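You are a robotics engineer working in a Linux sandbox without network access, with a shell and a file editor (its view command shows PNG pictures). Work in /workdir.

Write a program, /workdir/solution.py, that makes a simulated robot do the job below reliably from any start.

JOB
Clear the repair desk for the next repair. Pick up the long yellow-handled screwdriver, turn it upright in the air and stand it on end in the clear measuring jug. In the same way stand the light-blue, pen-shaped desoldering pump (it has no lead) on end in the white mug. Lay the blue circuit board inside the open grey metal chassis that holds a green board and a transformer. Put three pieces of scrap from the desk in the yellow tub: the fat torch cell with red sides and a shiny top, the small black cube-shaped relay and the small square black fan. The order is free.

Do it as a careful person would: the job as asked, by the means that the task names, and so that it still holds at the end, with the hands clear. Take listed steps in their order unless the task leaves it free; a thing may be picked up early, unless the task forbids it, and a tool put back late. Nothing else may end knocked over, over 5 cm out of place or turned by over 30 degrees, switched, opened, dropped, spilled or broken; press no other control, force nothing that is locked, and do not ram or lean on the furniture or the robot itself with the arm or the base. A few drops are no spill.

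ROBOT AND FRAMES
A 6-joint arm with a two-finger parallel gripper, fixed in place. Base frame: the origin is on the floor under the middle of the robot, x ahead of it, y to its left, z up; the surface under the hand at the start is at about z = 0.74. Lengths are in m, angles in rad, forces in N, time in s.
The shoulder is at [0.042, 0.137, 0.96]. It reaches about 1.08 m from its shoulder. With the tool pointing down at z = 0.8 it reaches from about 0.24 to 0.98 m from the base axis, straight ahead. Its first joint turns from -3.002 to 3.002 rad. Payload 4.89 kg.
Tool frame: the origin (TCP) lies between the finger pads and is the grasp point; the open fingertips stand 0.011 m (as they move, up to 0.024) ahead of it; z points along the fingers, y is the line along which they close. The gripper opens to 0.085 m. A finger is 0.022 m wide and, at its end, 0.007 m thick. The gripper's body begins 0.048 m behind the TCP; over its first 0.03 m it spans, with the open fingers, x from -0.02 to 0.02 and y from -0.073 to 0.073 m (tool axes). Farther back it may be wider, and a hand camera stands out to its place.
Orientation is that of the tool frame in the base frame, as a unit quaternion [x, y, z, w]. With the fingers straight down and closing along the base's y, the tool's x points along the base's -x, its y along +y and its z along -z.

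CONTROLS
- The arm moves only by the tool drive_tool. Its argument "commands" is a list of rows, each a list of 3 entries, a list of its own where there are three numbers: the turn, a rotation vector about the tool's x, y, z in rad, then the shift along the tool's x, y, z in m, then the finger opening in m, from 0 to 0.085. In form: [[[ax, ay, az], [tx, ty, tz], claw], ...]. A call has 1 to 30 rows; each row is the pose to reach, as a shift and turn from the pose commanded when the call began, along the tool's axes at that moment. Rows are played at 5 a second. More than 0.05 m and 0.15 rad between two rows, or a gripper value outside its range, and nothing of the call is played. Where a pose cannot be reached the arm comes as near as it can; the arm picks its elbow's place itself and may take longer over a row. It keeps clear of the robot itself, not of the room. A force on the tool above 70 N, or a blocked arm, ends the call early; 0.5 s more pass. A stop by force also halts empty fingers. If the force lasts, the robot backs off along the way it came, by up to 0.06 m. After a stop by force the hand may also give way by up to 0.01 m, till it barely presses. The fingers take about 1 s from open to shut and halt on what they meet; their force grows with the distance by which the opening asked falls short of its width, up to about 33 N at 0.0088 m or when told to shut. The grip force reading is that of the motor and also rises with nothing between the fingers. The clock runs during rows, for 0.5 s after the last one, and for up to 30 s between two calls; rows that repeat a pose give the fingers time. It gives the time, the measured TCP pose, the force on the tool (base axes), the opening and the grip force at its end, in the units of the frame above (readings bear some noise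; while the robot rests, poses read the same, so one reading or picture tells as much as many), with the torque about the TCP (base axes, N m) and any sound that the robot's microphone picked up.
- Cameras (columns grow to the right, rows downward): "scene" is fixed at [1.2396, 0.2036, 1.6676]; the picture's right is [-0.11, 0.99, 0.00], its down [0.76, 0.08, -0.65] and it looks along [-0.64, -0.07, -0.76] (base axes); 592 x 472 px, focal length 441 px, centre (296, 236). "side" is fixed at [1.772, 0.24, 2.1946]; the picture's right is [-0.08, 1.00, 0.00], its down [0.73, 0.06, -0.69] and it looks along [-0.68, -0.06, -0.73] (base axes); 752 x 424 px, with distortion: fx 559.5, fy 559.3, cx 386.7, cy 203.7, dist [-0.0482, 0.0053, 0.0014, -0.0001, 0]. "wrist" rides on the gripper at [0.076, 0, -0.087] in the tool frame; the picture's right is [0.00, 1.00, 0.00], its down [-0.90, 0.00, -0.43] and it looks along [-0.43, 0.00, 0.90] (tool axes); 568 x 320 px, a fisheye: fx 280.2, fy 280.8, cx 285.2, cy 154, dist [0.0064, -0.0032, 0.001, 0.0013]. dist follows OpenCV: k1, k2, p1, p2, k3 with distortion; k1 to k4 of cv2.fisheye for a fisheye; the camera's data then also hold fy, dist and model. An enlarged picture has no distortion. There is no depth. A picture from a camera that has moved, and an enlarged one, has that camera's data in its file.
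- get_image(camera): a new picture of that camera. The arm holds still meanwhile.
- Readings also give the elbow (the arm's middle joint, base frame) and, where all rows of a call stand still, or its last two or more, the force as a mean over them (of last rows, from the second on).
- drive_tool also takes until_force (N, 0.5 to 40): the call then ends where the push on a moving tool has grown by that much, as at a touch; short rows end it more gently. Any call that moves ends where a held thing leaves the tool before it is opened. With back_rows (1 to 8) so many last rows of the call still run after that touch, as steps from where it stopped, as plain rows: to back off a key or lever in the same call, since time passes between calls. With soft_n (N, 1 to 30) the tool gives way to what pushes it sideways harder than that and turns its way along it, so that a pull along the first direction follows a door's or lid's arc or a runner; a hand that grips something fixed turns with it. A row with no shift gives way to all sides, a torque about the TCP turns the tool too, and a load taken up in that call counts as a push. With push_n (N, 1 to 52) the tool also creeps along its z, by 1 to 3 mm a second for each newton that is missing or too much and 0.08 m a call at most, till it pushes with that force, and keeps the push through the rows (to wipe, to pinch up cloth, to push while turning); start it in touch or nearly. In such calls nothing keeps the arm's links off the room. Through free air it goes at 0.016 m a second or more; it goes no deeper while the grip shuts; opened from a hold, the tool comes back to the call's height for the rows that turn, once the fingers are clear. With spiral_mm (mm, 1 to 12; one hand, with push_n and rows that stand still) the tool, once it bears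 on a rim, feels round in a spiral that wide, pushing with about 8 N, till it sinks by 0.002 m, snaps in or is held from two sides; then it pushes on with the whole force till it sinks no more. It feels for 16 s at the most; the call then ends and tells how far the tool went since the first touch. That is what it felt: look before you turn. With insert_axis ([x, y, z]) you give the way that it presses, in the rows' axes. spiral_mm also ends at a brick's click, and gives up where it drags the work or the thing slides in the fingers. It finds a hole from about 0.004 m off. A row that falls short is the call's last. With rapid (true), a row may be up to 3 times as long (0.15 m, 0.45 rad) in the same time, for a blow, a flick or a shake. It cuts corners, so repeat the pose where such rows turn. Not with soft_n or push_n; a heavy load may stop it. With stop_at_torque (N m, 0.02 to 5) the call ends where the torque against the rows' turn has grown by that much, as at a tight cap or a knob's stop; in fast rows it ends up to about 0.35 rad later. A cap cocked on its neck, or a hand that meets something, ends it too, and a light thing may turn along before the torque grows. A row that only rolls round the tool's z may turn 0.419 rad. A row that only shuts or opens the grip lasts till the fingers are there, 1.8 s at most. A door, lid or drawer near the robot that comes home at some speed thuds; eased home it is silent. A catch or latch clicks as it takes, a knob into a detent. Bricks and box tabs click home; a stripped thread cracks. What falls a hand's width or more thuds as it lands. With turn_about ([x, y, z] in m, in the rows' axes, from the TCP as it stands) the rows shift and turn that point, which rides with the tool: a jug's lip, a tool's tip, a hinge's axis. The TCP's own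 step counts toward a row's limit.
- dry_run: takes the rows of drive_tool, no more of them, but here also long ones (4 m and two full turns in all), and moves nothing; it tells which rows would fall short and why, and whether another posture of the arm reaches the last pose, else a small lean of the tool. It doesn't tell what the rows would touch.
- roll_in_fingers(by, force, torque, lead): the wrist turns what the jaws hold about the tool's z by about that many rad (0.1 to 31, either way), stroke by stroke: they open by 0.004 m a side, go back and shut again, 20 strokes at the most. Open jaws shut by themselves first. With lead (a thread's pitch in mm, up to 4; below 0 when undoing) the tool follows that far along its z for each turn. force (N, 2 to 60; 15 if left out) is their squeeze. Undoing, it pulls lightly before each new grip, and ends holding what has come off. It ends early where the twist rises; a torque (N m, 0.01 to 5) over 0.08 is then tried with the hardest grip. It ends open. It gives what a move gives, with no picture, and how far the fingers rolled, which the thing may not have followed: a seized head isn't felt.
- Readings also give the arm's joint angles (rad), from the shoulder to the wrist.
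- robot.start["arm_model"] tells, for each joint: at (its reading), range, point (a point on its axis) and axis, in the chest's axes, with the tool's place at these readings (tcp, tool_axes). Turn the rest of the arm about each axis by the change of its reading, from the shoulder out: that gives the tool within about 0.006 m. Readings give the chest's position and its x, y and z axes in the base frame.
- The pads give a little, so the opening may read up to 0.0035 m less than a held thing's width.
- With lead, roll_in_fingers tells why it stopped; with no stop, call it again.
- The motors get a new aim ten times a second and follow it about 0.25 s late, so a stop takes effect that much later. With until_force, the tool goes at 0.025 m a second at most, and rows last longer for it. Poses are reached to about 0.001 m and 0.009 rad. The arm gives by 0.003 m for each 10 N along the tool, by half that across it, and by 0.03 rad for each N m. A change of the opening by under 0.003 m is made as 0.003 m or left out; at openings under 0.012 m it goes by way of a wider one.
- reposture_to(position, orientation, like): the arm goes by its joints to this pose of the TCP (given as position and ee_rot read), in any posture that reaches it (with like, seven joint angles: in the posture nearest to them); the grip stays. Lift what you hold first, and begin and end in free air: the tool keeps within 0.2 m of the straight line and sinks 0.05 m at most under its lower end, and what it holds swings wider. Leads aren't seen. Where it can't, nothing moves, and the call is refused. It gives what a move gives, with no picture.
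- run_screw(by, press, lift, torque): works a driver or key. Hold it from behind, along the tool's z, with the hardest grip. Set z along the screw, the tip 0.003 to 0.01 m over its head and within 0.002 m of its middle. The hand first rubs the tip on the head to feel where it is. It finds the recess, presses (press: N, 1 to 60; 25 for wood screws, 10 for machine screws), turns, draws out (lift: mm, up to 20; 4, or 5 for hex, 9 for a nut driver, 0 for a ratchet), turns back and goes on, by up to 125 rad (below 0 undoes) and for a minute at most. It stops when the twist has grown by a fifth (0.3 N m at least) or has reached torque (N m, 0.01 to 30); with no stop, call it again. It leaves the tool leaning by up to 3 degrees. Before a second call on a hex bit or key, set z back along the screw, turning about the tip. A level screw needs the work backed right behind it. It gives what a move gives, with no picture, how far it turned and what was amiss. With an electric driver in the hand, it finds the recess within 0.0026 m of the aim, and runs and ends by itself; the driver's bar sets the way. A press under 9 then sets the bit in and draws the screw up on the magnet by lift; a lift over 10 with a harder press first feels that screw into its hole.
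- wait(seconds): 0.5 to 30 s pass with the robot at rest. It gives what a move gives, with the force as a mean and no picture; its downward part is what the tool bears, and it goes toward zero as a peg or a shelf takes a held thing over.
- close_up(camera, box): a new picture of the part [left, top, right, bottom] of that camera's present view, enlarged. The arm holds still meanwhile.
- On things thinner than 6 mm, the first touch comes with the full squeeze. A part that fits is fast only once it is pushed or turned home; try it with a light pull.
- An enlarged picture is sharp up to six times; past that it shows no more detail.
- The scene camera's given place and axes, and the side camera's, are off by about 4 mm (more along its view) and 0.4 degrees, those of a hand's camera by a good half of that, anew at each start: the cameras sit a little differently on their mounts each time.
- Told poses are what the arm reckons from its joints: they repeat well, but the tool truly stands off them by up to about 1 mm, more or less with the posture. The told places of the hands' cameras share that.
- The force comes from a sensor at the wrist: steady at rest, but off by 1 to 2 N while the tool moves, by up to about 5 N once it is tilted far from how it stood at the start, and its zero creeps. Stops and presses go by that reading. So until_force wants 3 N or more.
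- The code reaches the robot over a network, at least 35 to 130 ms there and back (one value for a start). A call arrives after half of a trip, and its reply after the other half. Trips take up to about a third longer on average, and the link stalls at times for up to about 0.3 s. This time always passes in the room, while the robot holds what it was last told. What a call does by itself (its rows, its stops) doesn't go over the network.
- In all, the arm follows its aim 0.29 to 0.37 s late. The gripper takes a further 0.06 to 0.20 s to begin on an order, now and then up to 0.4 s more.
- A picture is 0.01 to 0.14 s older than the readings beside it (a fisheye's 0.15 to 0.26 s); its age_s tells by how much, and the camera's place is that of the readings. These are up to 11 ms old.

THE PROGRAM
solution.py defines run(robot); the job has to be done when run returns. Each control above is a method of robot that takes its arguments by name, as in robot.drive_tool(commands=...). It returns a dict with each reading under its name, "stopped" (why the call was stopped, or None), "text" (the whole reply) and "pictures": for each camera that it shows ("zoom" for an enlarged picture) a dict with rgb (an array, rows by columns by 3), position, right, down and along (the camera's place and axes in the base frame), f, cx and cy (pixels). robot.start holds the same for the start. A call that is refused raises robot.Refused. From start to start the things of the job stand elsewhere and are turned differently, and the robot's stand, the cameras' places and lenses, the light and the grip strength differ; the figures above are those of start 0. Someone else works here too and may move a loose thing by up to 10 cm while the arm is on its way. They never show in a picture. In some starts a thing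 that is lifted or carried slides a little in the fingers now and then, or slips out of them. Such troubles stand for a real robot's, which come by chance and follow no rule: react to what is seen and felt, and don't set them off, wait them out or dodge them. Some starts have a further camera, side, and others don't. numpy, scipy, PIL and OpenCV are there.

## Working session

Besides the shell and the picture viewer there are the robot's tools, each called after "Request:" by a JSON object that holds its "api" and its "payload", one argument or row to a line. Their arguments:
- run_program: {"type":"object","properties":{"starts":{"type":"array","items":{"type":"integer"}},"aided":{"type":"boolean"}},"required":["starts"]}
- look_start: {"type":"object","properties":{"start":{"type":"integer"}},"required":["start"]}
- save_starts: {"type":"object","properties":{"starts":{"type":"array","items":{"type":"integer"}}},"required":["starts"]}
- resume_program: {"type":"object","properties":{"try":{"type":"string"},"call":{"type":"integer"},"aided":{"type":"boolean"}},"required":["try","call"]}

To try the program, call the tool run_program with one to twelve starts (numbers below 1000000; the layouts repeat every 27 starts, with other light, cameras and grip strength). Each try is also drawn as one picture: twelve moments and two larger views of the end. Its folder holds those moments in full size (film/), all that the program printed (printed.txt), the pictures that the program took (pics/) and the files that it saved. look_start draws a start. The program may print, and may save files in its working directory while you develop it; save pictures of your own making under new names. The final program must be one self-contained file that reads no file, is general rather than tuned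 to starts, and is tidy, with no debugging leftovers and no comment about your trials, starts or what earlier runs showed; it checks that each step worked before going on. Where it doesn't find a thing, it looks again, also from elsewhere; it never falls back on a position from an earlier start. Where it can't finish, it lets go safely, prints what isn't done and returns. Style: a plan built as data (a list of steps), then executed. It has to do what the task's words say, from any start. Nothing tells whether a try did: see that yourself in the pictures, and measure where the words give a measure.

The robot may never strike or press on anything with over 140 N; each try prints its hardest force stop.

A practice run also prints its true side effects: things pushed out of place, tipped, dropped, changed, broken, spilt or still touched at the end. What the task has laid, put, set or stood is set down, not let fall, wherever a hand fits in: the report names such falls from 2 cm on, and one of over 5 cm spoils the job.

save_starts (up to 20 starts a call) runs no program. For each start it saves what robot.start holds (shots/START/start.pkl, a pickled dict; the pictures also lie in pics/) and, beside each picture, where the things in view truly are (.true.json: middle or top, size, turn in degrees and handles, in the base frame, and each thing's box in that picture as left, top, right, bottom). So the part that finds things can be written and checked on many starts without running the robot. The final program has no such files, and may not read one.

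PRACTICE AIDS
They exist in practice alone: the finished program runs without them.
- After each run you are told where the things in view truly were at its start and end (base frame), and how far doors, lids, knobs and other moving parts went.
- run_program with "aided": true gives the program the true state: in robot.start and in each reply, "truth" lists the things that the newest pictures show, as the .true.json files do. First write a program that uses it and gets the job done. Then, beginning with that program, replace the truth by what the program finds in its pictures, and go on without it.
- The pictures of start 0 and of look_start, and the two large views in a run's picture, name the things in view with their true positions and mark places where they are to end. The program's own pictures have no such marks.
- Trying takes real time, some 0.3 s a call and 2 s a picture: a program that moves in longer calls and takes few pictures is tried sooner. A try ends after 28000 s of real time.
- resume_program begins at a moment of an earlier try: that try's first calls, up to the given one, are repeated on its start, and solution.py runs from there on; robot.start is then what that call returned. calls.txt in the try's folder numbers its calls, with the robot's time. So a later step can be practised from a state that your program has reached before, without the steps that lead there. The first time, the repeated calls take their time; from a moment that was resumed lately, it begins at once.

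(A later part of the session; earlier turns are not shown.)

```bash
            pace = np.clip(np.sqrt(0.5 * np.minimum(rows, rows[-1] - rows)), 0.2, 1)
            clock = np.cumsum(np.diff(rows, prepend=0) / pace)
            shares = np.interp(np.linspace(0, clock[-1], int(clock[-1]) + 2)[1:], clock, np.linspace(0, 1, 200)[1:])
            poses += list(tool_pose(start + shares[:, None] * (end - start)))
        why = self.drive(poses + poses[-1:])
        if why:
            raise Setback(why)

    def glide(self, target, step=0.015, about=np.eye(4), **options):
        """Go to the target so that the frame about, which rides with the tool, moves in a straight line."""
        steps = len(straight(self.aim, target, step))
        return self.drive(list(between(self.aim @ about, target @ about, steps) @ inverse(about)) + [target], **options)

    def feel_towards(self, target):
        """Go slowly to the target, or till something is touched; returns how far short of it the hand ended."""
        self.aim = self.measured
        return length(target[:3, 3] - self.aim[:3, 3]) if self.glide(target, 0.005, until_force=4.0) else 0.0

    def rise(self):
        if not self.room.where:
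            self.glide(at(0, 0, HIGH - self.aim[2, 3]) @ self.aim, 0.03)

    def grip(self, width):
        self.order = float(np.clip(width, 0, OPEN))
        self.drive([self.aim] * 2)

    def take(self, name):
        self.load, self.held = name, inverse(self.measured) @ self.room.where.pop(name)
        self.room.inside.pop(name, None)

    def let_go(self, play):
        self.room.where.update(self.carried())
        self.load = None
        self.grip(self.width + 2 * play)

E
python3 - <<'E'
s=open('/workdir/src/a_head.py').read()
a=s.index("def straight("); b=s.index("def ramp")
s=s[:a]+'''def between(start, end, count):
    """Poses on the straight way from start (left out) to end."""
    change, share = inverse(start) @ end, np.arange(1, count + 1)[:, None] / count
    return start @ pose(share * change[:3, 3]) @ twisted(share * turn_vector(change))


'''+s[b:]
open('/workdir/src/a_head.py','w').write(s)
s=open('/workdir/src/i_zhand.py').read()
s=s.replace("        steps = len(straight(self.aim, target, step))\n","        change = inverse(self.aim) @ target\n        steps = 1 + int(max(length(change[:3, 3]) / step, length(turn_vector(change)) / 0.06))\n")
open('/workdir/src/i_zhand.py','w').write(s)
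s=open('/workdir/src/e_plan.py').read()
s=s.replace("between(","apart(")
open('/workdir/src/e_plan.py','w').write(s)
E
cat > src/z_dev.py <<'E'


import json, pickle, time
META, T0 = [], time.process_time()
def fmt(x):
    if isinstance(x, (list, tuple, np.ndarray)): return '[' + ' '.join(fmt(y) for y in x) + ']'
    return ('%.3f' % x if abs(x) < 3 else '%.1f' % x) if isinstance(x, (float, np.floating)) else str(x)
def note(*a):
    with open('log.txt', 'a') as f: f.write('%d #%d ' % (time.process_time() - T0, len(META) - 1) + ' '.join(fmt(x) for x in a) + '\n')
def shot_taken(cam, hand, reply):
    META.append(dict(tag='', cam=cam, t=hand.reading['t'], joints=hand.joints.tolist(), width=hand.width, truth=reply.get('truth', []), load=hand.load,
                     where={k: v.tolist() for k, v in {**hand.room.where, **hand.carried()}.items()}))
    json.dump(META, open('meta.json', 'w'))
def dump(tag, scout):
    np.savez_compressed('clutter.npz', h=(scout.room.clutter.gaps == 0).sum(-1).astype(np.uint8), origin=scout.room.clutter.origin, shift=scout.scene_shift)
E
cat > build.sh <<'E'
#!/bin/bash
# ./build.sh -> dev build (lib.py + solution.py);  ./build.sh final -> solution.py without DEV lines
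cd /workdir; cat src/[a-n]_*.py src/z_dev.py > lib.py
if [ "$1" = final ]; then cat src/[a-n]_*.py | grep -v '# DEV$' > solution.py; else cp lib.py solution.py; fi
python3 -c "import solution"
E
./build.sh; cat > tp.py <<'E'
from tvlib import *
for s in map(int,sys.argv[1].split(',')):
    room=Room(); room.where=tframes([list(common.truth(k).values()) for k in range(s%27,40,27)],s)
    out=[]
    for step in PLAN:
        if step.thing not in room.where or step.into not in room.where: continue
        t=time.time(); G=grasps(room,step.thing); t1=time.time()
        if not G: out.append('**'+step.thing+' no grasp'); continue
        g=G[0]; T=room.where[step.thing]@g.tool
        p0=step.manner(room,step,inverse(g.tool),g.width,False); t2=time.time(); p=step.manner(room,step,inverse(g.tool),g.width); t3=time.time()
        if p is None: out.append('**'+step.thing+' no place'); continue
        sh=SHAPES[step.thing]
        out.append('%s g%.1f tilt%.0f p%.1f/%.1f fall%.0f (%.0f %.0f %.0fs)'%(step.thing[:4],g.cost,np.degrees(np.arccos(-T[2,2])),p0.cost if p0 else -1,p.cost,1e3*(placed(p.release,sh.middle)[2]-.003-sh.middle[2]),t1-t,t2-t1,t3-t2))
        room.where[step.thing]=room.where[step.into]@(p.release if step.manner is stand else at(*p.release[:2,3],.003)@turn('z',np.arctan2(p.release[1,0],p.release[0,0])))
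    print(s,'; '.join(out))
E
python3 tp.py 0,1,4,6
```

```text
0 boar g0.3 tilt11 p1.4/0.6 fall10 (0 1 2s); fan g0.6 tilt14 p2.1/1.6 fall26 (0 0 2s); rela g0.0 tilt0 p2.0/1.8 fall29 (0 0 1s); cell g0.0 tilt0 p2.1/1.8 fall28 (1 0 2s); scre g0.0 tilt46 p0.0/0.0 fall87 (0 0 0s); pump g0.0 tilt46 p0.1/0.1 fall81 (0 0 0s)
1 boar g1.9 tilt43 p1.8/0.5 fall10 (0 1 3s); fan g0.1 tilt0 p2.3/1.8 fall29 (0 0 2s); rela g0.5 tilt29 p2.2/1.9 fall30 (0 0 1s); cell g0.0 tilt0 p1.9/1.8 fall29 (1 0 2s); scre g0.0 tilt46 p0.0/0.0 fall87 (0 0 0s); pump g0.0 tilt46 p0.1/0.1 fall81 (0 0 0s)
4 boar g0.0 tilt7 p0.3/0.2 fall4 (0 1 3s); fan g0.1 tilt14 p2.1/1.8 fall23 (0 0 2s); rela g0.2 tilt14 p1.9/1.8 fall29 (0 0 1s); cell g0.1 tilt14 p1.9/1.8 fall29 (1 0 2s); scre g0.0 tilt46 p0.0/0.0 fall87 (0 0 0s); pump g0.0 tilt46 p0.1/0.1 fall81 (0 0 0s)
6 boar g0.7 tilt37 p1.9/0.4 fall9 (0 1 2s); **fan no grasp; rela g0.4 tilt11 p0.4/0.2 fall3 (0 0 1s); cell g0.0 tilt0 p0.9/0.3 fall4 (1 0 2s); scre g0.0 tilt40 p0.0/0.0 fall87 (0 0 0s); pump g0.0 tilt46 p0.1/0.1 fall81 (0 0 0s)
```

```bash
cd /workdir && cat build.sh && wc -l src/*.py && cat src/a_head.py src/b_arm.py src/c_solid.py
```

```text
#!/bin/bash
# ./build.sh -> dev build (lib.py + solution.py);  ./build.sh final -> solution.py without DEV lines
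cd /workdir; cat src/[a-n]_*.py src/z_dev.py > lib.py
if [ "$1" = final ]; then cat src/[a-n]_*.py | grep -v '# DEV$' > solution.py; else cp lib.py solution.py; fi
python3 -c "import solution"
  104 src/a_head.py
   95 src/b_arm.py
   79 src/c_solid.py
  124 src/d_shapes.py
  126 src/e_plan.py
  108 src/g_vision.py
  140 src/h_find.py
  169 src/i_poses.py
   98 src/i_zhand.py
  301 src/j_work.py
   26 src/probe_lib.py
    1 src/x_frames.py
   19 src/x_grip.py
   50 src/x_probe.py
   36 src/x_survey.py
   15 src/z_dev.py
 1491 total
"""Clear the repair desk: find each thing in the pictures, carry it clear of the room and set it down in its place."""
from contextlib import suppress
from dataclasses import dataclass, field
from functools import cached_property, partial
from operator import itemgetter

import cv2
import numpy as np
from scipy import ndimage
from scipy.spatial.transform import Rotation

DESK = 0.74
HIGH = 1.25
UP = np.array([0.0, 0.0, 1.0])
OPEN = 0.085
GRID = 0.005
RANDOM = np.random.default_rng(0)


class Setback(Exception):
    """A step did not go as it should; it may be tried again."""


class Blocked(Setback):
    """There is no clear way to a posture."""


# ---------------------------------------------------------------- poses (4 x 4 matrices, or stacks of them)

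def pose(position=(0, 0, 0), axes=np.eye(3)):
    position, axes = np.asarray(position, float), np.asarray(axes, float)
    out = np.zeros(np.broadcast_shapes(position.shape[:-1], axes.shape[:-2]) + (4, 4))
    out[..., :3, :3], out[..., :3, 3], out[..., 3, 3] = axes, position, 1
    return out


def turn(axis, angle):
    """The pose that turns by angle about 'x', 'y' or 'z'."""
    vectors = np.multiply.outer(angle, np.eye(3)['xyz'.index(axis)])
    return pose(axes=Rotation.from_rotvec(vectors.reshape(-1, 3)).as_matrix().reshape(np.shape(angle) + (3, 3)))


def at(x, y, z=0.0):
    return pose(np.stack(np.broadcast_arrays(x, y, z), -1))


def twisted(vectors):
    return pose(axes=Rotation.from_rotvec(vectors).as_matrix())


def on_desk(x, y, yaw=0.0):
    return at(x, y, DESK) @ turn('z', yaw)


def inverse(frame):
    back = np.swapaxes(frame[..., :3, :3], -1, -2)
    return pose(-(back @ frame[..., :3, 3:])[..., 0], back)


def rotated(frame, vectors):
    return np.asarray(vectors, float) @ np.swapaxes(frame[..., :3, :3], -1, -2)


def placed(frame, points):
    origin = frame[..., :3, 3]
    return rotated(frame, points) + (origin if np.ndim(points) == 1 else origin[..., None, :])


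def length(vectors):
    return np.sqrt(np.einsum('...i,...i', vectors, vectors))


def unit(vectors):
    vectors = np.asarray(vectors, float)
    return vectors / np.maximum(length(vectors), 1e-9)[..., None]


def turn_vector(frame):
    return Rotation.from_matrix(frame[..., :3, :3]).as_rotvec()


def between(start, end, count):
    """Poses on the straight way from start (left out) to end."""
    change, share = inverse(start) @ end, np.arange(1, count + 1)[:, None] / count
    return start @ pose(share * change[:3, 3]) @ twisted(share * turn_vector(change))


def ramp(values, zero, one):
    return np.clip((values - zero) / (one - zero), 0, 1)


def mean_of(values, weights):
    return (values * weights).sum(-1) / (weights.sum(-1) + 1e-12)


def combinations(*choices):
    """Every combination of the choices, one flat array for each."""
    return [axis.ravel() for axis in np.meshgrid(*choices, indexing='ij')]


def round_angles(count):
    return np.arange(count) * 2 * np.pi / count


# ---------------------------------------------------------------- the arm's geometry

SHOULDER = np.array([0.06, 0.0, 0.96])
UPPER_ARM, FOREARM, SIDE_STEP, WRIST_LINK, TOOL = 0.425, 0.392, 0.134, 0.1, 0.242
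JOINT_LOW = np.array([-2.9, -1.5, 0.12, -1.08, -2.85, -3.0])
JOINT_HIGH = np.array([2.9, 1.85, 2.78, 4.7, 2.85, 3.0])
CAMERA = pose([0.076, 0, -0.087], np.array([[0, 1, 0], [-0.9026, 0, -0.4304], [-0.4304, 0, 0.9026]]).T)


def arm_plane(base_angle):
    c, s = np.cos(base_angle), np.sin(base_angle)
    return np.stack([c, s, 0 * c], -1), np.stack([-s, c, 0 * c], -1)


def skeleton(joints):
    """The tool's pose, the elbow, the wrist, the wrist link's direction and the side of the arm's plane."""
    ahead, side = arm_plane(joints[..., 0])
    lift, bend, pitch, swing, roll = (joints[..., k, None] for k in range(1, 6))
    elbow = SHOULDER + UPPER_ARM * (np.sin(lift) * ahead + np.cos(lift) * UP)
    wrist = elbow + FOREARM * (np.sin(lift + bend) * ahead + np.cos(lift + bend) * UP)
    link = np.cos(lift + bend - pitch) * ahead - np.sin(lift + bend - pitch) * UP
    z = np.sin(swing) * np.cross(side, link) + np.cos(swing) * side
    x = -np.cos(roll) * link - np.sin(roll) * np.cross(z, link)
    tool = pose(wrist + SIDE_STEP * side + WRIST_LINK * link + TOOL * z, np.stack([x, np.cross(z, x), z], -1))
    return tool, elbow, wrist, link, side


def tool_pose(joints):
    return skeleton(joints)[0]


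def joints_for(tool, flip=1):
    """Joint angles that give the tool's pose, with the wrist link outward (flip 1) or inward; NaN where none do."""
    x, z = tool[..., :3, 0], tool[..., :3, 2]
    centre = tool[..., :3, 3] - TOOL * z - SHOULDER
    with np.errstate(invalid='ignore', divide='ignore'):
        base = np.arctan2(centre[..., 1], centre[..., 0]) - np.arcsin(SIDE_STEP / length(centre[..., :2]))
        ahead, side = arm_plane(base)
        swing = flip * np.arccos((z * side).sum(-1))
        link = np.cross(z, side) / np.sin(swing)[..., None]
        roll = np.arctan2(-(x * np.cross(z, link)).sum(-1), -(x * link).sum(-1))
        wrist = centre - WRIST_LINK * link
        out, high = (wrist * ahead).sum(-1), wrist[..., 2]
        bend = np.arccos((out ** 2 + high ** 2 - UPPER_ARM ** 2 - FOREARM ** 2) / (2 * UPPER_ARM * FOREARM))
        lift = np.arctan2(out, high) - np.arctan2(FOREARM * np.sin(bend), UPPER_ARM + FOREARM * np.cos(bend))
        pitch = (lift + bend - np.arctan2(-link[..., 2], (link * ahead).sum(-1)) + 1.3) % (2 * np.pi) - 1.3
        joints = np.stack([base, lift, bend, pitch, swing, roll], -1)
        allowed = np.all((joints > JOINT_LOW) & (joints < JOINT_HIGH), -1) & (np.abs(swing) > 0.3)
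    return np.where(allowed[..., None], joints, np.nan)


def finger_swing(width):
    return np.arcsin((width / 2 - 0.0055) / 0.0575)


def fingertip(width):
    """How far the fingertips stand ahead of the TCP at this opening."""
    return 0.0575 * np.cos(finger_swing(width)) - 0.033


def beads(start, end, radius, count):
    """A row of spheres (x, y, z, radius); the last axis but one runs along the row."""
    centres = np.moveaxis(np.linspace(start, end, count), 0, -2)
    return np.concatenate([centres, np.full(centres.shape[:-1] + (1,), radius)], -1)


def hand_spheres(width):
    """The gripper with its finger links and its camera, in the tool's frame."""
    swing, tip, pad = finger_swing(width), fingertip(width), width / 2
    knuckle = (0.0306 + 0.0317 * np.cos(0.58 - swing), -0.0835 + 0.0317 * np.sin(0.58 - swing))
    parts = []
    for x in (-1, 0, 1):
        parts += [beads((0.0075 * x, pad + 0.0035, tip - 0.0035), (0.0075 * x, pad + 0.0035, tip - 0.032), 0.004, 5),
                  beads((0.008 * x, pad + 0.0257, tip - 0.051), (0.008 * x, *knuckle), 0.0065, 7)]
    for x in (-1, 1):
        parts += [beads((0.012 * x, pad + 0.009, tip - 0.045), (0.012 * x, 0.0132, -0.07), 0.008, 4),
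                  beads((0.016 * x, 0.016, -0.078), (0.016 * x, 0.016, -0.095), 0.021, 2)]
    parts += [beads((0, pad + 0.007, tip - 0.013), (0, pad + 0.007, tip - 0.035), 0.007, 3),
              beads((0.082, 0.007, -0.098), (0.088, 0.007, -0.11), 0.019, 2)]
    half = np.concatenate(parts)
    return np.concatenate([half, half * (1, -1, 1, 1), beads((0, 0, -0.115), (0, 0, -0.265), 0.043, 7),
                           beads((0.05, 0, -0.125), (0.065, 0, -0.118), 0.011, 2)])


def link_spheres(joints):
    """Spheres round the upper arm (the first 12), the forearm (the next 12) and the wrist."""
    _, elbow, wrist, link, side = skeleton(joints)
    bend = wrist + SIDE_STEP * side
    return np.concatenate([beads(SHOULDER + 0.138 * side, elbow + 0.138 * side, 0.06, 10),
                           beads(elbow + 0.07 * side, elbow + 0.01 * side, 0.06, 2),
                           beads(elbow + 0.007 * side, wrist + 0.007 * side, 0.046, 12),
                           beads(wrist - 0.015 * side, bend, 0.043, 6),
                           beads(bend - 0.022 * link, bend + 0.075 * link, 0.043, 4)], -2)


# ---------------------------------------------------------------- solids

COLOURS = [None, 'yellow', 'wood', 'green', 'cyan', 'blue', 'red', 'slate', 'black', 'white']


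@dataclass
class Part:
    """A box, cylinder or cone about its own z: half sizes at its foot and top, with rounded corners."""
    foot: tuple
    span: tuple
    colour: str = None
    top: tuple = None
    rounding: float = 0.0
    wall: float = 0.0
    frame: np.ndarray = field(default_factory=pose)
    lid: str = None
    weight: float = 1.0

    def __post_init__(self):
        self.foot = np.broadcast_to(self.foot, 2).astype(float)
        self.top = self.foot if self.top is None else np.broadcast_to(self.top, 2).astype(float)

    def distance(self, points):
        """Distance from points, given in the frame of the thing that this is part of."""
        local = placed(inverse(self.frame), points)
        height, (low, high) = local[..., 2], self.span
        half = self.foot + np.clip((height - low) / (high - low), 0, 1)[..., None] * (self.top - self.foot)
        if self.rounding == 1:
            scaled = (np.abs(local[..., :2]) + 1e-6) / half
            across = length(scaled) * (length(scaled) - 1) / length(scaled / half)
        else:
            corner = self.rounding * self.top.min()
            beyond = np.abs(local[..., :2]) - half + corner
            across = corner_distance(beyond[..., 0], beyond[..., 1]) - corner
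        along = np.maximum(low - height, height - high)
        if not self.wall:
            return corner_distance(across, along)
        return corner_distance(np.abs(across + self.wall / 2) - self.wall / 2, along)

    def outline(self):
        """The corner points round the foot and round the top."""
        quarter, share = combinations(np.arange(4), (np.arange(5) + 0.5) / 5 if self.rounding else [0.5])
        angle = (quarter + share) * np.pi / 2
        way = np.stack([np.cos(angle), np.sin(angle)], -1)
        rings = []
        for half, height in zip((self.foot, self.top), self.span):
            corner = self.rounding * half
            rings.append(placed(self.frame, np.c_[np.sign(way) * (half - corner) + corner * way, 0 * angle + height]))
        return rings

    def samples(self):
        """Edge samples (point, run, the normals of both faces, crease, colour) and face samples (point, area, colour)."""
        foot, top = self.outline()
        up, middle = self.frame[:3, 2], top.mean(0)
        colour, lid = COLOURS.index(self.colour), COLOURS.index(self.lid or self.colour)
        next_foot, next_top = np.roll(foot, -1, 0), np.roll(top, -1, 0)
        areas = np.cross(next_top - foot, top - next_foot) / 2
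        edges, faces = [], []
        for k, side in enumerate(unit(areas)):
            for a, b, other, crease in ((top[k], next_top[k], up, 1.0 if self.wall else 0.4),
                                        (foot[k], next_foot[k], -up, 0.4),
                                        (foot[k], top[k], unit(areas[k - 1]), 0.0 if self.rounding else 0.2)):
                count = int(np.clip(np.sqrt(length(b - a) / 0.002), 1, 16))
                edges += [(a + (b - a) * (n + 0.5) / count, self.weight * (b - a) / count, side, other, crease, colour)
                          for n in range(count)]
            steps = (0.14, 0.5, 0.86)
            columns = steps if length(next_top[k] - top[k]) > 0.015 else (0.5,)
            wedge, share = np.cross(top[k] - middle, next_top[k] - middle) / 2, self.weight / 3 / len(columns)
            for across, step in zip(*combinations(columns, steps)):
                low, high = foot[k] + across * (next_foot[k] - foot[k]), top[k] + across * (next_top[k] - top[k])
                faces += [(low + step * (high - low), share * areas[k], colour),
                          (middle + np.sqrt(step) * (high - middle), share * wedge, lid)]
        return edges, [face for face in faces if face[2]]


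def corner_distance(a, b):
    return np.hypot(np.maximum(a, 0), np.maximum(b, 0)) + np.minimum(np.maximum(a, b), 0)
```

```bash
cd /workdir && cat src/d_shapes.py src/e_plan.py
```

```text
@dataclass
class Grip:
    """A way to hold a thing: the point between the pads, the width there and the hand's turns about the thing's z."""
    spot: tuple
    width: float
    yaws: tuple = (0.0,)
    lowest: float = 0.004
    pitch: float = 0.0
    cost: float = 0.0


class Shape:
    """A thing as a set of parts, the first of them its main body, with sample points on its edges and faces."""

    def __init__(self, *parts, symmetry=1, clear=False, floor=0.0, grips=()):
        self.parts, self.symmetry, self.clear, self.floor, self.grips = parts, symmetry, clear, floor, grips
        self.corners = np.concatenate([np.concatenate(part.outline()) for part in parts])
        self.middle = (self.corners.min(0) + self.corners.max(0)) / 2
        self.half = np.ptp(self.corners, axis=0) / 2
        self.radius = length(self.half)
        edges, faces, drawn = [], [(np.zeros(3), np.zeros(3), 0)], [part for part in parts if part.weight]
        for part in drawn:
            own_edges, own_faces = part.samples()
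            beside = np.array([point + 0.001 * second for point, _, _, second, _, _ in own_edges])
            gaps = np.min([other.distance(beside) for other in drawn], 0)
            edges += [edge for edge, gap in zip(own_edges, gaps) if gap > 0.0007]
            faces += own_faces
        self.edges, self.faces = ([np.array(column) for column in zip(*rows)] for rows in (edges, faces))

    @cached_property
    def rim(self):
        """The top edge of the main body alone."""
        rim = Shape(self.parts[0])
        rim.edges = [column[rim.edges[3][:, 2] > 0.99] for column in rim.edges]
        return rim

    @cached_property
    def skin(self):
        """Points, about 8 mm apart, along all edges."""
        rings = [part.outline() for part in self.parts]
        points = np.concatenate([np.linspace(a, b, 30).reshape(-1, 3) for foot, top in rings
                                 for a, b in ((foot, np.roll(foot, 1, 0)), (top, np.roll(top, 1, 0)), (foot, top))])
        return points[np.unique(np.round(points / 0.008), axis=0, return_index=True)[1]]


def lying(height):
    """The frame of a round part that lies along x."""
    return at(0, 0, height) @ turn('y', np.pi / 2)


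ACROSS = (np.pi / 2,)
SHAPES = {
    'lamp': Shape(
        Part(0.066, (0.245, 0.277), 'yellow', top=0.0625, rounding=1),
        Part(0.0625, (0.277, 0.303), 'yellow', top=0.051, rounding=1),
        Part(0.051, (0.303, 0.329), 'yellow', top=0.035, rounding=1),
        Part(0.035, (0.329, 0.394), 'yellow', top=0.027, rounding=1),
        Part(0.012, (0.394, 0.43), rounding=1, weight=0),
        Part((0.035, 0.03), (0.03, 0.36), top=(0.09, 0.13), frame=lying(0.365), weight=0), symmetry=0),
    'steam cleaner': Shape(
        Part((0.097, 0.067), (0, 0.25), 'slate', top=(0.083, 0.057), rounding=1),
        Part((0.083, 0.057), (0.25, 0.322), 'slate', top=(0.05, 0.035), rounding=1),
        Part((0.028, 0.07), (0.04, 0.2), weight=0), symmetry=2),
    'cabinet': Shape(
        Part((0.15, 0.0665), (0, 0.304), 'wood'),
        Part((0.327, 0.0665), (0, 0.304), 'wood', frame=at(0.477, 0), weight=0.25),
        Part((0.45, 0.085), (0.14, 0.34), frame=at(0.327, 0), weight=0)),
    'tub': Shape(
        Part((0.062, 0.047), (0, 0.08), 'yellow', top=(0.065, 0.05), rounding=0.2, wall=0.003),
        symmetry=2, floor=0.003),
    'chassis': Shape(
        Part((0.065, 0.06), (0.008, 0.01), 'green', frame=at(-0.05, -0.018)),
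        Part((0.0015, 0.1), (0, 0.047), 'slate', frame=at(-0.1285, 0)),
        Part((0.0015, 0.1), (0, 0.047), 'slate', frame=at(0.1285, 0)),
        Part((0.127, 0.003), (0, 0.047), 'slate', frame=at(0, 0.096)),
        Part((0.035, 0.0145), (0.004, 0.064), 'slate', frame=at(0.074, 0.032)),
        Part((0.024, 0.031), (0.012, 0.052), frame=at(0.073, 0.031), weight=0),
        Part((0.049, 0.02), (0, 0.008), frame=at(0.074, 0.032), weight=0),
        Part((0.055, 0.04), (0.01, 0.024), frame=at(-0.051, -0.017), weight=0),
        *[Part(0.0045, (0, 0.04), 'slate', frame=at(x, -0.094)) for x in (-0.11, -0.06, 0.018, 0.097)], floor=0.003),
    'mug': Shape(
        Part(0.038, (0, 0.095), top=0.039, rounding=1, wall=0.004),
        Part(0.035, (0.094, 0.095), rounding=1, wall=0.0001, weight=0.5),
        Part((0.004, 0.007), (0.034, 0.066), frame=at(0.071, 0)),
        Part((0.015, 0.007), (0.072, 0.08), frame=at(0.054, 0), weight=3),
        Part((0.02, 0.008), (0.018, 0.083), frame=at(0.057, 0), weight=0), floor=0.007),
    'jug': Shape(
        Part(0.047, (0, 0.145), top=0.059, rounding=1, wall=0.003),
        Part(0.045, (0.001, 0.004), rounding=1, wall=0.0001),
        Part((0.006, 0.011), (0.026, 0.135), frame=at(0.094, 0)),
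        Part((0.02, 0.011), (0.125, 0.138), frame=at(0.077, 0)),
        Part((0.002, 0.004), (0.11, 0.145), top=(0.008, 0.02), frame=at(-0.063, 0), weight=0),
        clear=True, floor=0.004),
    'board': Shape(
        Part((0.0405, 0.034), (0, 0.002), 'blue'),
        Part((0.007, 0.009), (0.002, 0.015), 'slate', frame=at(0.027, 0.014)),
        Part((0.0025, 0.0085), (0.002, 0.012), lid='white', frame=at(-0.0285, -0.001), weight=2),
        Part((0.0345, 0.022), (0.002, 0.015), frame=at(-0.001, 0.004), weight=0),
        grips=(Grip((0, 0.004, 0.009), 0.044), Grip((-0.001, 0.004, 0.009), 0.069, ACROSS, cost=0.3))),
    'fan': Shape(
        Part(0.029, (0, 0.02), 'black', rounding=1),
        Part(0.009, (0.018, 0.0205), lid='white', rounding=1, weight=3),
        *[Part(0.004, (0, 0.02), 'black', frame=at(x, y)) for x in (-0.026, 0.026) for y in (-0.026, 0.026)],
        symmetry=4, grips=(Grip((0, 0, 0.014), 0.059, (0.0, np.pi / 2), lowest=0.009),)),
    'relay': Shape(
        Part((0.0145, 0.011), (0, 0.024), 'black'),
        Part((0.022, 0.002), (0.002, 0.004), weight=0), symmetry=2,
        grips=(Grip((0, 0, 0.015), 0.022, lowest=0.007), Grip((0, 0, 0.015), 0.029, ACROSS, lowest=0.008, cost=0.1))),
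    'cell': Shape(
        Part(0.0165, (0, 0.06), 'red', lid='white', rounding=1), symmetry=0,
        grips=(Grip((0, 0, 0.047), 0.033, round_angles(16)[:8], lowest=0.033),)),
    'screwdriver': Shape(
        Part(0.0113, (-0.101, -0.01), 'yellow', rounding=1, frame=lying(0.0105)),
        Part(0.003, (-0.01, 0.101), rounding=1, frame=lying(0.0105)),
        grips=(Grip((-0.079, 0, 0.0105), 0.023, lowest=0.003, pitch=0.8),)),
    'pump': Shape(
        Part(0.0095, (-0.06, 0.06), 'cyan', rounding=1, frame=lying(0.0095)),
        Part(0.005, (-0.09, -0.06), 'black', rounding=1, frame=lying(0.0095)),
        Part(0.003, (0.06, 0.09), 'white', rounding=1, frame=lying(0.0095)),
        grips=(Grip((-0.038, 0, 0.0095), 0.019, lowest=0.003, pitch=0.8),)),
}
FIXTURES = ('lamp', 'steam cleaner', 'cabinet')


# ---------------------------------------------------------------- keeping clear

FAR = 0.06
STAND = [Part((0.145, 0.175), (0.7, 0.8), frame=pose((0.015, -0.045, 0))),
         Part(0.07, (0.8, 1.03), rounding=1, frame=pose((0.06, 0, 0)))]
MAST = Part(0.035, (0.8, 2.5), rounding=1, frame=pose((-0.09, -0.17, 0)))


class Room:
    """What is known of the desk: where each thing stands, and the low clutter between them."""

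    def __init__(self):
        self.where, self.inside, self.clutter = {}, {}, None

    def contents(self, name):
        return [thing for thing, container in self.inside.items() if container == name]

    def move(self, name, frame):
        """Note a thing's new place, turned as little as its symmetry allows; what is in it goes along."""
        old = self.where.get(name, frame)
        alike = frame @ turn('z', round_angles(max(1, SHAPES[name].symmetry)))
        self.where[name] = alike[np.argmax(alike[:, :3, 0] @ old[:3, 0])]
        for thing in self.contents(name):
            self.where[thing] = self.where[name] @ inverse(old) @ self.where[thing]

    def distance(self, points, radii=0.0, without=()):
        """Distance from spheres to the nearest thing or clutter, up to FAR."""
        radii = np.broadcast_to(radii, points.shape[:-1]).ravel()
        flat = points.reshape(-1, 3)
        gaps = np.full(len(flat), FAR)
        for name, frame in self.where.items():
            if name in without:
                continue
            shape = SHAPES[name]
            local = placed(inverse(frame), flat)
            near = np.flatnonzero(np.all(np.abs(local - shape.middle) < shape.half + (radii + gaps)[:, None], 1))
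            for part in shape.parts if len(near) else ():
                gaps[near] = np.minimum(gaps[near], part.distance(local[near]) - radii[near])
        if self.clutter is not None and 'clutter' not in without:
            gaps = np.minimum(gaps, self.clutter.distance(flat) - radii)
        return gaps.reshape(points.shape[:-1])

    def clearance(self, joints, hand, without=(), on_purpose=False):
        """The least gap for each posture; on_purpose lets the fingers and their load come down to the desk."""
        joints = np.atleast_2d(joints)
        least = np.full(len(joints), -1.0)
        valid = ~np.isnan(joints[:, 0])
        if valid.any():
            body = body_spheres(joints[valid], hand)
            centres, radii = body[..., :3], body[..., 3]
            gaps = np.minimum(self.distance(centres, radii, without), MAST.distance(centres) - radii)
            over_desk = np.where(on_purpose & (radii < 0.015), FAR, centres[..., 2] - radii - DESK)
            least[valid] = np.minimum(np.minimum(gaps, over_desk).min(1), own_clearance(body, len(hand)))
        return least


def body_spheres(joints, hand):
    """The arm's spheres followed by those of the hand, in the base frame."""
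    centres = placed(tool_pose(joints), hand[:, :3])
    radii = np.broadcast_to(hand[:, 3:], centres.shape[:-1] + (1,))
    return np.concatenate([link_spheres(joints), np.concatenate([centres, radii], -1)], -2)


def own_clearance(body, hand_count):
    """The least gap from the hand and wrist to the robot's stand, upper arm and forearm."""
    def apart(a, b):
        squares = (a[..., :3] ** 2).sum(-1)[:, :, None] + (b[..., :3] ** 2).sum(-1)[:, None]
        spans = np.sqrt(np.maximum(squares - 2 * a[..., :3] @ np.swapaxes(b[..., :3], 1, 2), 0))
        return (spans - a[:, :, None, 3] - b[:, None, :, 3]).min((1, 2))

    outer, hand = body[:, 24::2], body[:, -hand_count::2]
    gaps = [(part.distance(outer[..., :3]) - outer[..., 3]).min(1) - 0.015 for part in STAND]
    return np.min(gaps + [apart(outer, body[:, :10]) - 0.015, apart(hand, body[:, 12:24])], 0)


def joint_line(start, end, step=0.012):
    """Postures from start (left out) to end, about step apart at the hand."""
    return np.linspace(start, end, int(np.ceil(joint_span(start, end) / step)) + 2)[1:]


def joint_span(start, end):
    return length((end - start) * (0.8, 0.8, 0.55, 0.3, 0.3, 0.15))


def find_route(room, start, goal, hand):
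    """Postures from start to goal whose straight joint-space links keep well clear, or None."""
    ends = np.array([start, goal])
    at_ends = room.clearance(ends, hand)

    def free_part(a, b, margin):
        line = joint_line(a, b)
        eased = np.minimum(0.8 * at_ends, at_ends - 0.002) + 0.06 * joint_span(ends, line[:, None])
        clear = room.clearance(line, hand) > np.minimum(margin, eased.min(1))
        return (line, True) if clear.all() else (line[:max(0, np.argmin(clear) - 1)], False)

    def wander(node):
        tool = tool_pose(node)
        shift = RANDOM.normal(0, 0.06, 3) + RANDOM.uniform(0, 0.2) * UP - RANDOM.uniform(0, 0.2) * tool[:3, 2]
        return joints_for(pose(shift) @ tool @ twisted(RANDOM.normal(0, RANDOM.choice([0.1, 0.3]), 3)))

    def grow(margin, tries):
        trees = [[[start]], [[goal]]]
        for k in range(tries):
            tree, other = trees[k % 2], trees[1 - k % 2]
            branch = tree[RANDOM.integers(len(tree))]
            target = wander(branch[-1]) if RANDOM.random() < 0.75 else other[RANDOM.integers(len(other))][-1]
            line = [] if np.isnan(target[0]) else free_part(branch[-1], target, margin)[0]
            if len(line) > 1:
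                tree.append(branch + [line[-1]])
                nearest = min(other, key=lambda b: joint_span(b[-1], line[-1]) * RANDOM.uniform(0.5, 1))
                if free_part(line[-1], nearest[-1], margin)[1]:
                    return (tree[-1] + nearest[::-1])[::1 - 2 * (k % 2)]
        return None

    for margin, tries in ((0.035, 120), (0.02, 200), (0.008, 300)):
        route = [start, goal] if free_part(start, goal, margin)[1] else grow(margin, tries)
        if route:
            short = [0]
            while short[-1] < len(route) - 1:
                here = short[-1]
                short.append(next((k for k in range(len(route) - 1, here + 1, -1)
                                   if free_part(route[here], route[k], margin)[1]), here + 1))
            return [route[k] for k in short]
    return None
```

```bash
cd /workdir && cat src/g_vision.py src/h_find.py
```

```text
# ---------------------------------------------------------------- seeing

class View:
    """An enlarged picture with its camera; the robot's own body, given as spheres, is masked out."""

    def __init__(self, shot, body):
        self.rgb = shot['rgb']
        axes = Rotation.from_matrix(np.stack([shot['right'], shot['down'], shot['along']], -1)).as_matrix()
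        self.frame = pose(shot['position'], axes)
        self.focus = shot['f']
        self.lens = np.array([[self.focus, 0, shot['cx'] - 0.5], [0, self.focus, shot['cy'] - 0.5], [0, 0, 1]])
        self.free = self.beside_robot = np.pad(np.ones(np.array(self.rgb.shape[:2]) - 4, np.uint8), 2)
        depths = placed(inverse(self.frame), body[:, :3])[:, 2]
        for spot, radius, depth in zip(self.pixels(body[:, :3]), body[:, 3], depths):
            if depth > 0.045:
                cv2.circle(self.free, (int(spot[0]), int(spot[1])), int(1.2 * self.focus * (radius + 0.003) / depth), 0, -1)

    @property
    def eye(self):
        return self.frame[:3, 3]

    def pixels(self, points, frames=np.eye(4)):
        """Where points, given in these frames, lie in the picture."""
        lens = (self.lens @ (inverse(self.frame) @ frames)[..., :3, :]).astype(np.float32)
        spots = np.asarray(points, np.float32) @ np.swapaxes(lens[..., :3], -1, -2) + lens[..., None, :, 3]
        return np.where(spots[..., 2:] > 0.02, spots[..., :2] / np.maximum(spots[..., 2:], 0.02), np.float32(-1))

    def cover(self, where):
        """The pixels that these things cover."""
        covered = np.zeros_like(self.beside_robot)
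        for name, frame in where.items():
            points = SHAPES[name].edges[0]
            points = points[placed(inverse(self.frame) @ frame, points)[:, 2] > 0.03]
            if len(points):
                cv2.fillConvexPoly(covered, cv2.convexHull(self.pixels(points, frame).astype(np.int32)), 1)
        return covered

    def without(self, where):
        """This view, from now on leaving out what these things hide."""
        self.free = self.beside_robot > self.cover({name: where[name] for name in where if not SHAPES[name].clear})
        return self

    def cells(self, pixels):
        """Row and column indices of pixels, those outside the picture moved onto its border."""
        return tuple(np.clip(pixels[..., 1 - k] + 0.5, 0, self.free.shape[k] - 1).astype(int) for k in (0, 1))

    @cached_property
    def colours(self):
        """How far each pixel shows each of COLOURS, from 0 to 255."""
        smooth = cv2.GaussianBlur(self.rgb.astype(np.float32) / 255, (0, 0), 0.8)
        hue, saturation, value = cv2.split(cv2.cvtColor(smooth, cv2.COLOR_RGB2HSV))
        chroma = saturation * value
        grey = ramp(chroma, 0.12, 0.07)

        def tint(middle, spread, pale, full):
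            off = np.abs((hue - middle + 180) % 360 - 180)
            return ramp(off, spread + 5, spread - 2) * ramp(saturation, pale, full) * ramp(chroma, 0.05, 0.1)

        maps = [0 * hue, tint(53, 10, 0.3, 0.48), tint(43, 12, 0.08, 0.16) * ramp(saturation, 0.52, 0.42),
                tint(140, 25, 0.15, 0.3), tint(192, 10, 0.36, 0.48), tint(223, 11, 0.18, 0.4), tint(353, 13, 0.25, 0.42),
                grey * ramp(value, 0.58, 0.4), grey * (0.3 * ramp(value, 0.55, 0.4) + 0.7 * ramp(value, 0.38, 0.24)),
                ramp(value, 0.45, 0.65) * ramp(saturation, 0.25, 0.15)]
        return (255 * np.stack(maps, -1)).astype(np.uint8)

    @cached_property
    def edges(self):
        """Thin edges as the cosine and sine of twice their direction, in a pyramid of growing blur."""
        smooth = cv2.GaussianBlur(np.sqrt(self.rgb.astype(np.float32) + 20), (0, 0), 1.0)
        dx, dy = (cv2.Scharr(smooth, -1, *order) / 32 for order in ((1, 0), (0, 1)))
        double = np.stack([(dy * dy - dx * dx).mean(-1), (-2 * dx * dy).mean(-1)], -1)
        size = np.sqrt(length(double))
        normal = np.arctan2(-double[..., 1], -double[..., 0]) / 2
        rows, columns = np.indices(size.shape, np.float32)
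        sides = [cv2.remap(size, columns + way * np.cos(normal), rows + way * np.sin(normal), cv2.INTER_LINEAR)
                 for way in (-1, 1)]
        grain = np.percentile(size, 30) + 0.004
        strength = (size >= np.maximum(*sides)) * (0.7 * ramp(size, 1.5 * grain, 4 * grain) + 0.3 * ramp(size, 0, 0.6))
        levels = [cv2.GaussianBlur((unit(double) * strength[..., None]).astype(np.float32), (0, 0), 1.2) * 2.9]
        while len(levels) < 6:
            levels.append(cv2.GaussianBlur(cv2.pyrDown(levels[-1]), (0, 0), 0.9) * 2)
        return levels

    def agreement(self, shape, frames, blur):
        """For each frame: how well the shape's edges and its colours match the picture, and how much of it is in sight."""
        point, run, first, second, crease, colour = shape.edges
        eyes = placed(inverse(frames), self.eye)
        facing = [eyes @ normal.T > (point * normal).sum(-1) for normal in (first, second)]
        outline = facing[0] != facing[1]
        shown = np.where(outline, 1, crease * (facing[0] | shape.clear)).astype(np.float32)
        some = shown.any(0)
        spots = self.pixels(point[some], frames)
        along = self.pixels((point + run)[some], frames) - spots
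        extent = length(along) + 1e-6
        weight = shown[:, some] * extent * self.free[self.cells(spots)]
        level = int(np.clip(np.round(np.log2(blur * self.focus / length(eyes - shape.middle).mean() / 1.2)), 0, 5))
        found = cv2.remap(self.edges[level], spots / 2 ** level, None, cv2.INTER_LINEAR)
        x, y = along[..., 0], along[..., 1]
        match = np.clip((found[..., 0] * (x * x - y * y) + found[..., 1] * 2 * x * y) / extent ** 2, -0.3, 1.1)
        in_sight = mean_of(weight > 0, shown[:, some] * length(run[some]))

        outside = self.cells(self.pixels((point + max(0.003, blur) * unit(first + second))[some], frames))
        spilt = mean_of(self.colours[(*outside, colour[some])], weight * (outline & (colour > 0))[:, some])
        point, area, colour = shape.faces
        inside = self.cells(self.pixels(point, frames))
        area = np.maximum(eyes @ area.T - (point * area).sum(-1), 0) * self.free[inside]
        return mean_of(match, weight), (mean_of(self.colours[(*inside, colour)], area) - 0.7 * spilt) / 255, in_sight


# ---------------------------------------------------------------- finding things

def score(shape, views, frames, blur):
    """The match of the shape at each of some frames that lie close together, over all views; 1 would be perfect."""
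    total, sights = np.zeros(len(frames)), 0.08 * len(views)
    for view in views:
        if view.free[view.cells(view.pixels(shape.edges[0], frames[:4]))].any():
            edges, colours, in_sight = view.agreement(shape, frames, blur)
            total += in_sight * (0.55 * edges + 0.45 * colours if shape.parts[0].colour else edges)
            sights += in_sight
    return total / sights


def climb(judge, frame, spread, radius, finest, count=40):
    """Move the frame to where judge(frames, blur) is highest; spread gives the doubt along and about its own axes."""
    spread, centre, lever = np.array(spread, float), np.zeros(6), np.r_[1, 1, 1, [0.5 * radius] * 3]

    def moved(steps):
        return frame @ pose(steps[..., :3]) @ twisted(steps[..., 3:])

    size = (spread * lever).max()
    while size > 0.3 * finest:
        steps = RANDOM.normal(size=(count // 2, 6)) * np.minimum(spread, size / lever)
        steps = centre + np.concatenate([steps, -steps])
        marks = judge(moved(steps), max(finest, min(0.6 * size, 0.2 * radius)))
        centre = np.average(steps[np.argsort(marks)[-4:]], 0, (1, 2, 4, 8))
        size *= 0.72
    return moved(centre), judge(moved(centre)[None], finest)[0]


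def fit(shape, views, frame, doubt, finest):
    """The best frame on the desk near this one, however it is turned, and its score."""
    judge = partial(score, shape, views)
    found = climb(judge, frame, (doubt, doubt, 0, 0, 0, 0.25 * bool(shape.symmetry)), shape.radius, finest)
    if not shape.symmetry:
        return found
    turned = found[0] @ turn('z', round_angles(72)[4:72 // shape.symmetry - 3])
    other = turned[judge(turned, 0.003).argmax()]
    return max(found, climb(judge, other, (0.006, 0.006, 0, 0, 0, 0.1), shape.radius, finest), key=itemgetter(1))


def likely_spots(shape, views, ground, count):
    """The best places, in a grid of desk points (NaN where barred), for the middle of the shape's main body."""
    body, inside = shape.parts[0], ~np.isnan(ground[..., 0])
    points, votes, sights = ground[inside], np.zeros(inside.sum()), np.zeros(inside.sum())
    foot, top = (ring[:, 2].mean() for ring in body.outline())
    for view in views:
        cells = view.cells(view.pixels(points + (0.7 * top + 0.3 * foot) * UP))
        if body.colour:
            votes += view.colours[(*cells, COLOURS.index(body.colour))] / 255 * view.free[cells]
            sights += view.free[cells]
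            continue
        near = np.flatnonzero(view.free[cells])
        for some in np.array_split(near, 1 + len(near) // 2000) if len(near) else ():
            edges, _, in_sight = view.agreement(shape.rim, pose(points[some]), 0.004)
            votes[some] += edges * in_sight
            sights[some] += in_sight
    marks = np.zeros(inside.shape)
    marks[inside] = votes / (sights + 0.2 + 0.08 * len(views))
    if body.colour:
        size = 0.6 * body.top.min() / GRID
        marks = ndimage.gaussian_filter(marks, size) - 0.7 * ndimage.gaussian_filter(marks, 3 * size)
    peaks = inside & (marks > 0.01 + 0.25 * marks.max()) & (marks == ndimage.maximum_filter(marks, 5))
    return ground[peaks][np.argsort(-marks[peaks])[:count]]


def search(shape, views, ground, finest):
    """The frames on the desk where the shape matches best, with their scores, the best first."""
    body, steps = np.concatenate(shape.parts[0].outline()), np.linspace(-0.3, 0.3, 5) if shape.parts[0].colour else [0]
    x, y, yaw = combinations(steps, steps, round_angles(24)[:24 // shape.symmetry] if shape.symmetry else [0])
    offsets = turn('z', yaw) @ pose(np.c_[x, y, 0 * x] * np.ptp(body, axis=0) - body.mean(0) * (1, 1, 0))
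    guesses = []
    for spot in likely_spots(shape, views, ground, 40 if shape.radius < 0.05 else 8):
        marks = score(shape, views, pose(spot) @ offsets, 0.002 + 0.04 * shape.radius)
        guesses += [(pose(spot) @ offsets[k], marks[k]) for k in np.argsort(-marks)[:1 + int(shape.radius / 0.07)]]
    guesses = sorted(guesses, key=itemgetter(1), reverse=True)[:6]
    found = [fit(shape, views, frame, 0.003 + 0.08 * shape.radius, finest)
             for frame, mark in guesses if mark > 0.6 * guesses[0][1]]
    return sorted(found, key=itemgetter(1), reverse=True)


class Desk:
    """The part of the desk top that lies within the arm's reach, told from the floor by its colour."""

    def __init__(self, views):
        x, y = np.meshgrid(*[np.arange(-1.3, 1.4, GRID)] * 2, indexing='ij')
        self.points, votes = np.stack([x, y, 0 * x + DESK], -1), np.zeros(x.shape)
        for view in views:
            cells = view.cells(view.pixels(self.points))
            red, _, blue = np.moveaxis(cv2.blur(view.rgb, (5, 5))[cells], -1, 0)
            votes += view.beside_robot[cells] * np.where(blue > 0.92 * red, blue > 85, -0.5)
        near = (length(self.points[..., :2] - SHOULDER[:2]) < 1.1) & (STAND[0].distance(self.points) > 0.08)
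        plain = ndimage.binary_opening(near & (votes > 0), np.ones((7, 7)))
        patches = ndimage.label(ndimage.binary_dilation(plain, iterations=8))[0] * plain
        largest = np.argwhere(patches == 1 + np.bincount(patches.ravel(), minlength=2)[1:].argmax())
        if not len(largest):
            raise Setback('the desk is not to be seen')
        hull = cv2.fillConvexPoly(np.zeros(x.shape, np.uint8), cv2.convexHull(largest[:, ::-1].astype(np.int32)), 1)
        self.beyond = GRID * (ndimage.distance_transform_edt(hull == 0) - ndimage.distance_transform_edt(hull))

    def ground(self, margin, centre=SHOULDER, radius=2.0):
        """The grid points within a margin of the desk and a radius of the centre; NaN between them."""
        inside = (self.beyond < margin) & (length(self.points[..., :2] - centre[:2]) < radius)
        return np.where(inside[..., None], self.points, np.nan)[ndimage.find_objects(inside.astype(int))[0]]


class Clutter:
    """The low things that have no shape of their own here: the space through which no view shows bare desk."""

    def __init__(self, views, desk, where):
        ground = desk.ground(0.05)
        inside = ~np.isnan(ground[..., 0])
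        self.origin = np.nanmin(ground, (0, 1))
        points = ground[inside][:, None] + np.outer(np.arange(20) * GRID, UP)
        votes = sum(self.evidence(view, desk, where)[view.cells(view.pixels(points))] for view in views)
        filled = np.zeros(inside.shape + (46,), bool)
        filled[inside, :20] = np.cumprod(votes > 0, 1)
        filled = ndimage.binary_opening(filled, np.ones((2, 2, 1)))
        self.gaps = (GRID * ndimage.distance_transform_edt(~filled)).astype(np.float32)

    @staticmethod
    def evidence(view, desk, where):
        """For each pixel: 1 where it shows an unknown thing on the desk, below 0 where bare desk, else 0."""
        smooth = cv2.GaussianBlur(np.log(view.rgb.astype(np.float32) + 20), (0, 0), 1.3)
        steep = length(cv2.morphologyEx(smooth, cv2.MORPH_GRADIENT, np.ones((5, 5)))) > 0.12
        tinted = view.colours[..., 1:COLOURS.index('slate')].max(-1) > 128
        patches = ndimage.label(~steep & ~tinted & (view.rgb[..., 2] > 50))[0]
        bare = (patches > 0) & (np.bincount(patches.ravel())[patches] > 4000)
        bare = cv2.erode(cv2.dilate(bare.astype(np.uint8), np.ones((15, 15))), np.ones((7, 7)))
        spots = view.pixels(desk.points[desk.beyond < -0.02]).astype(np.int32)
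        spots, on_top = spots[(spots != -1).any(1)], np.zeros_like(bare)
        if len(spots):
            cv2.fillConvexPoly(on_top, cv2.convexHull(spots), 1)
        unknown = cv2.dilate(view.cover(where), np.ones((17, 17))) == 0
        return (on_top & view.beside_robot) * np.where(bare, -3, unknown.astype(int))

    def distance(self, points):
        return ndimage.map_coordinates(self.gaps, ((points - self.origin) / GRID).T, order=1, cval=0.2)
```

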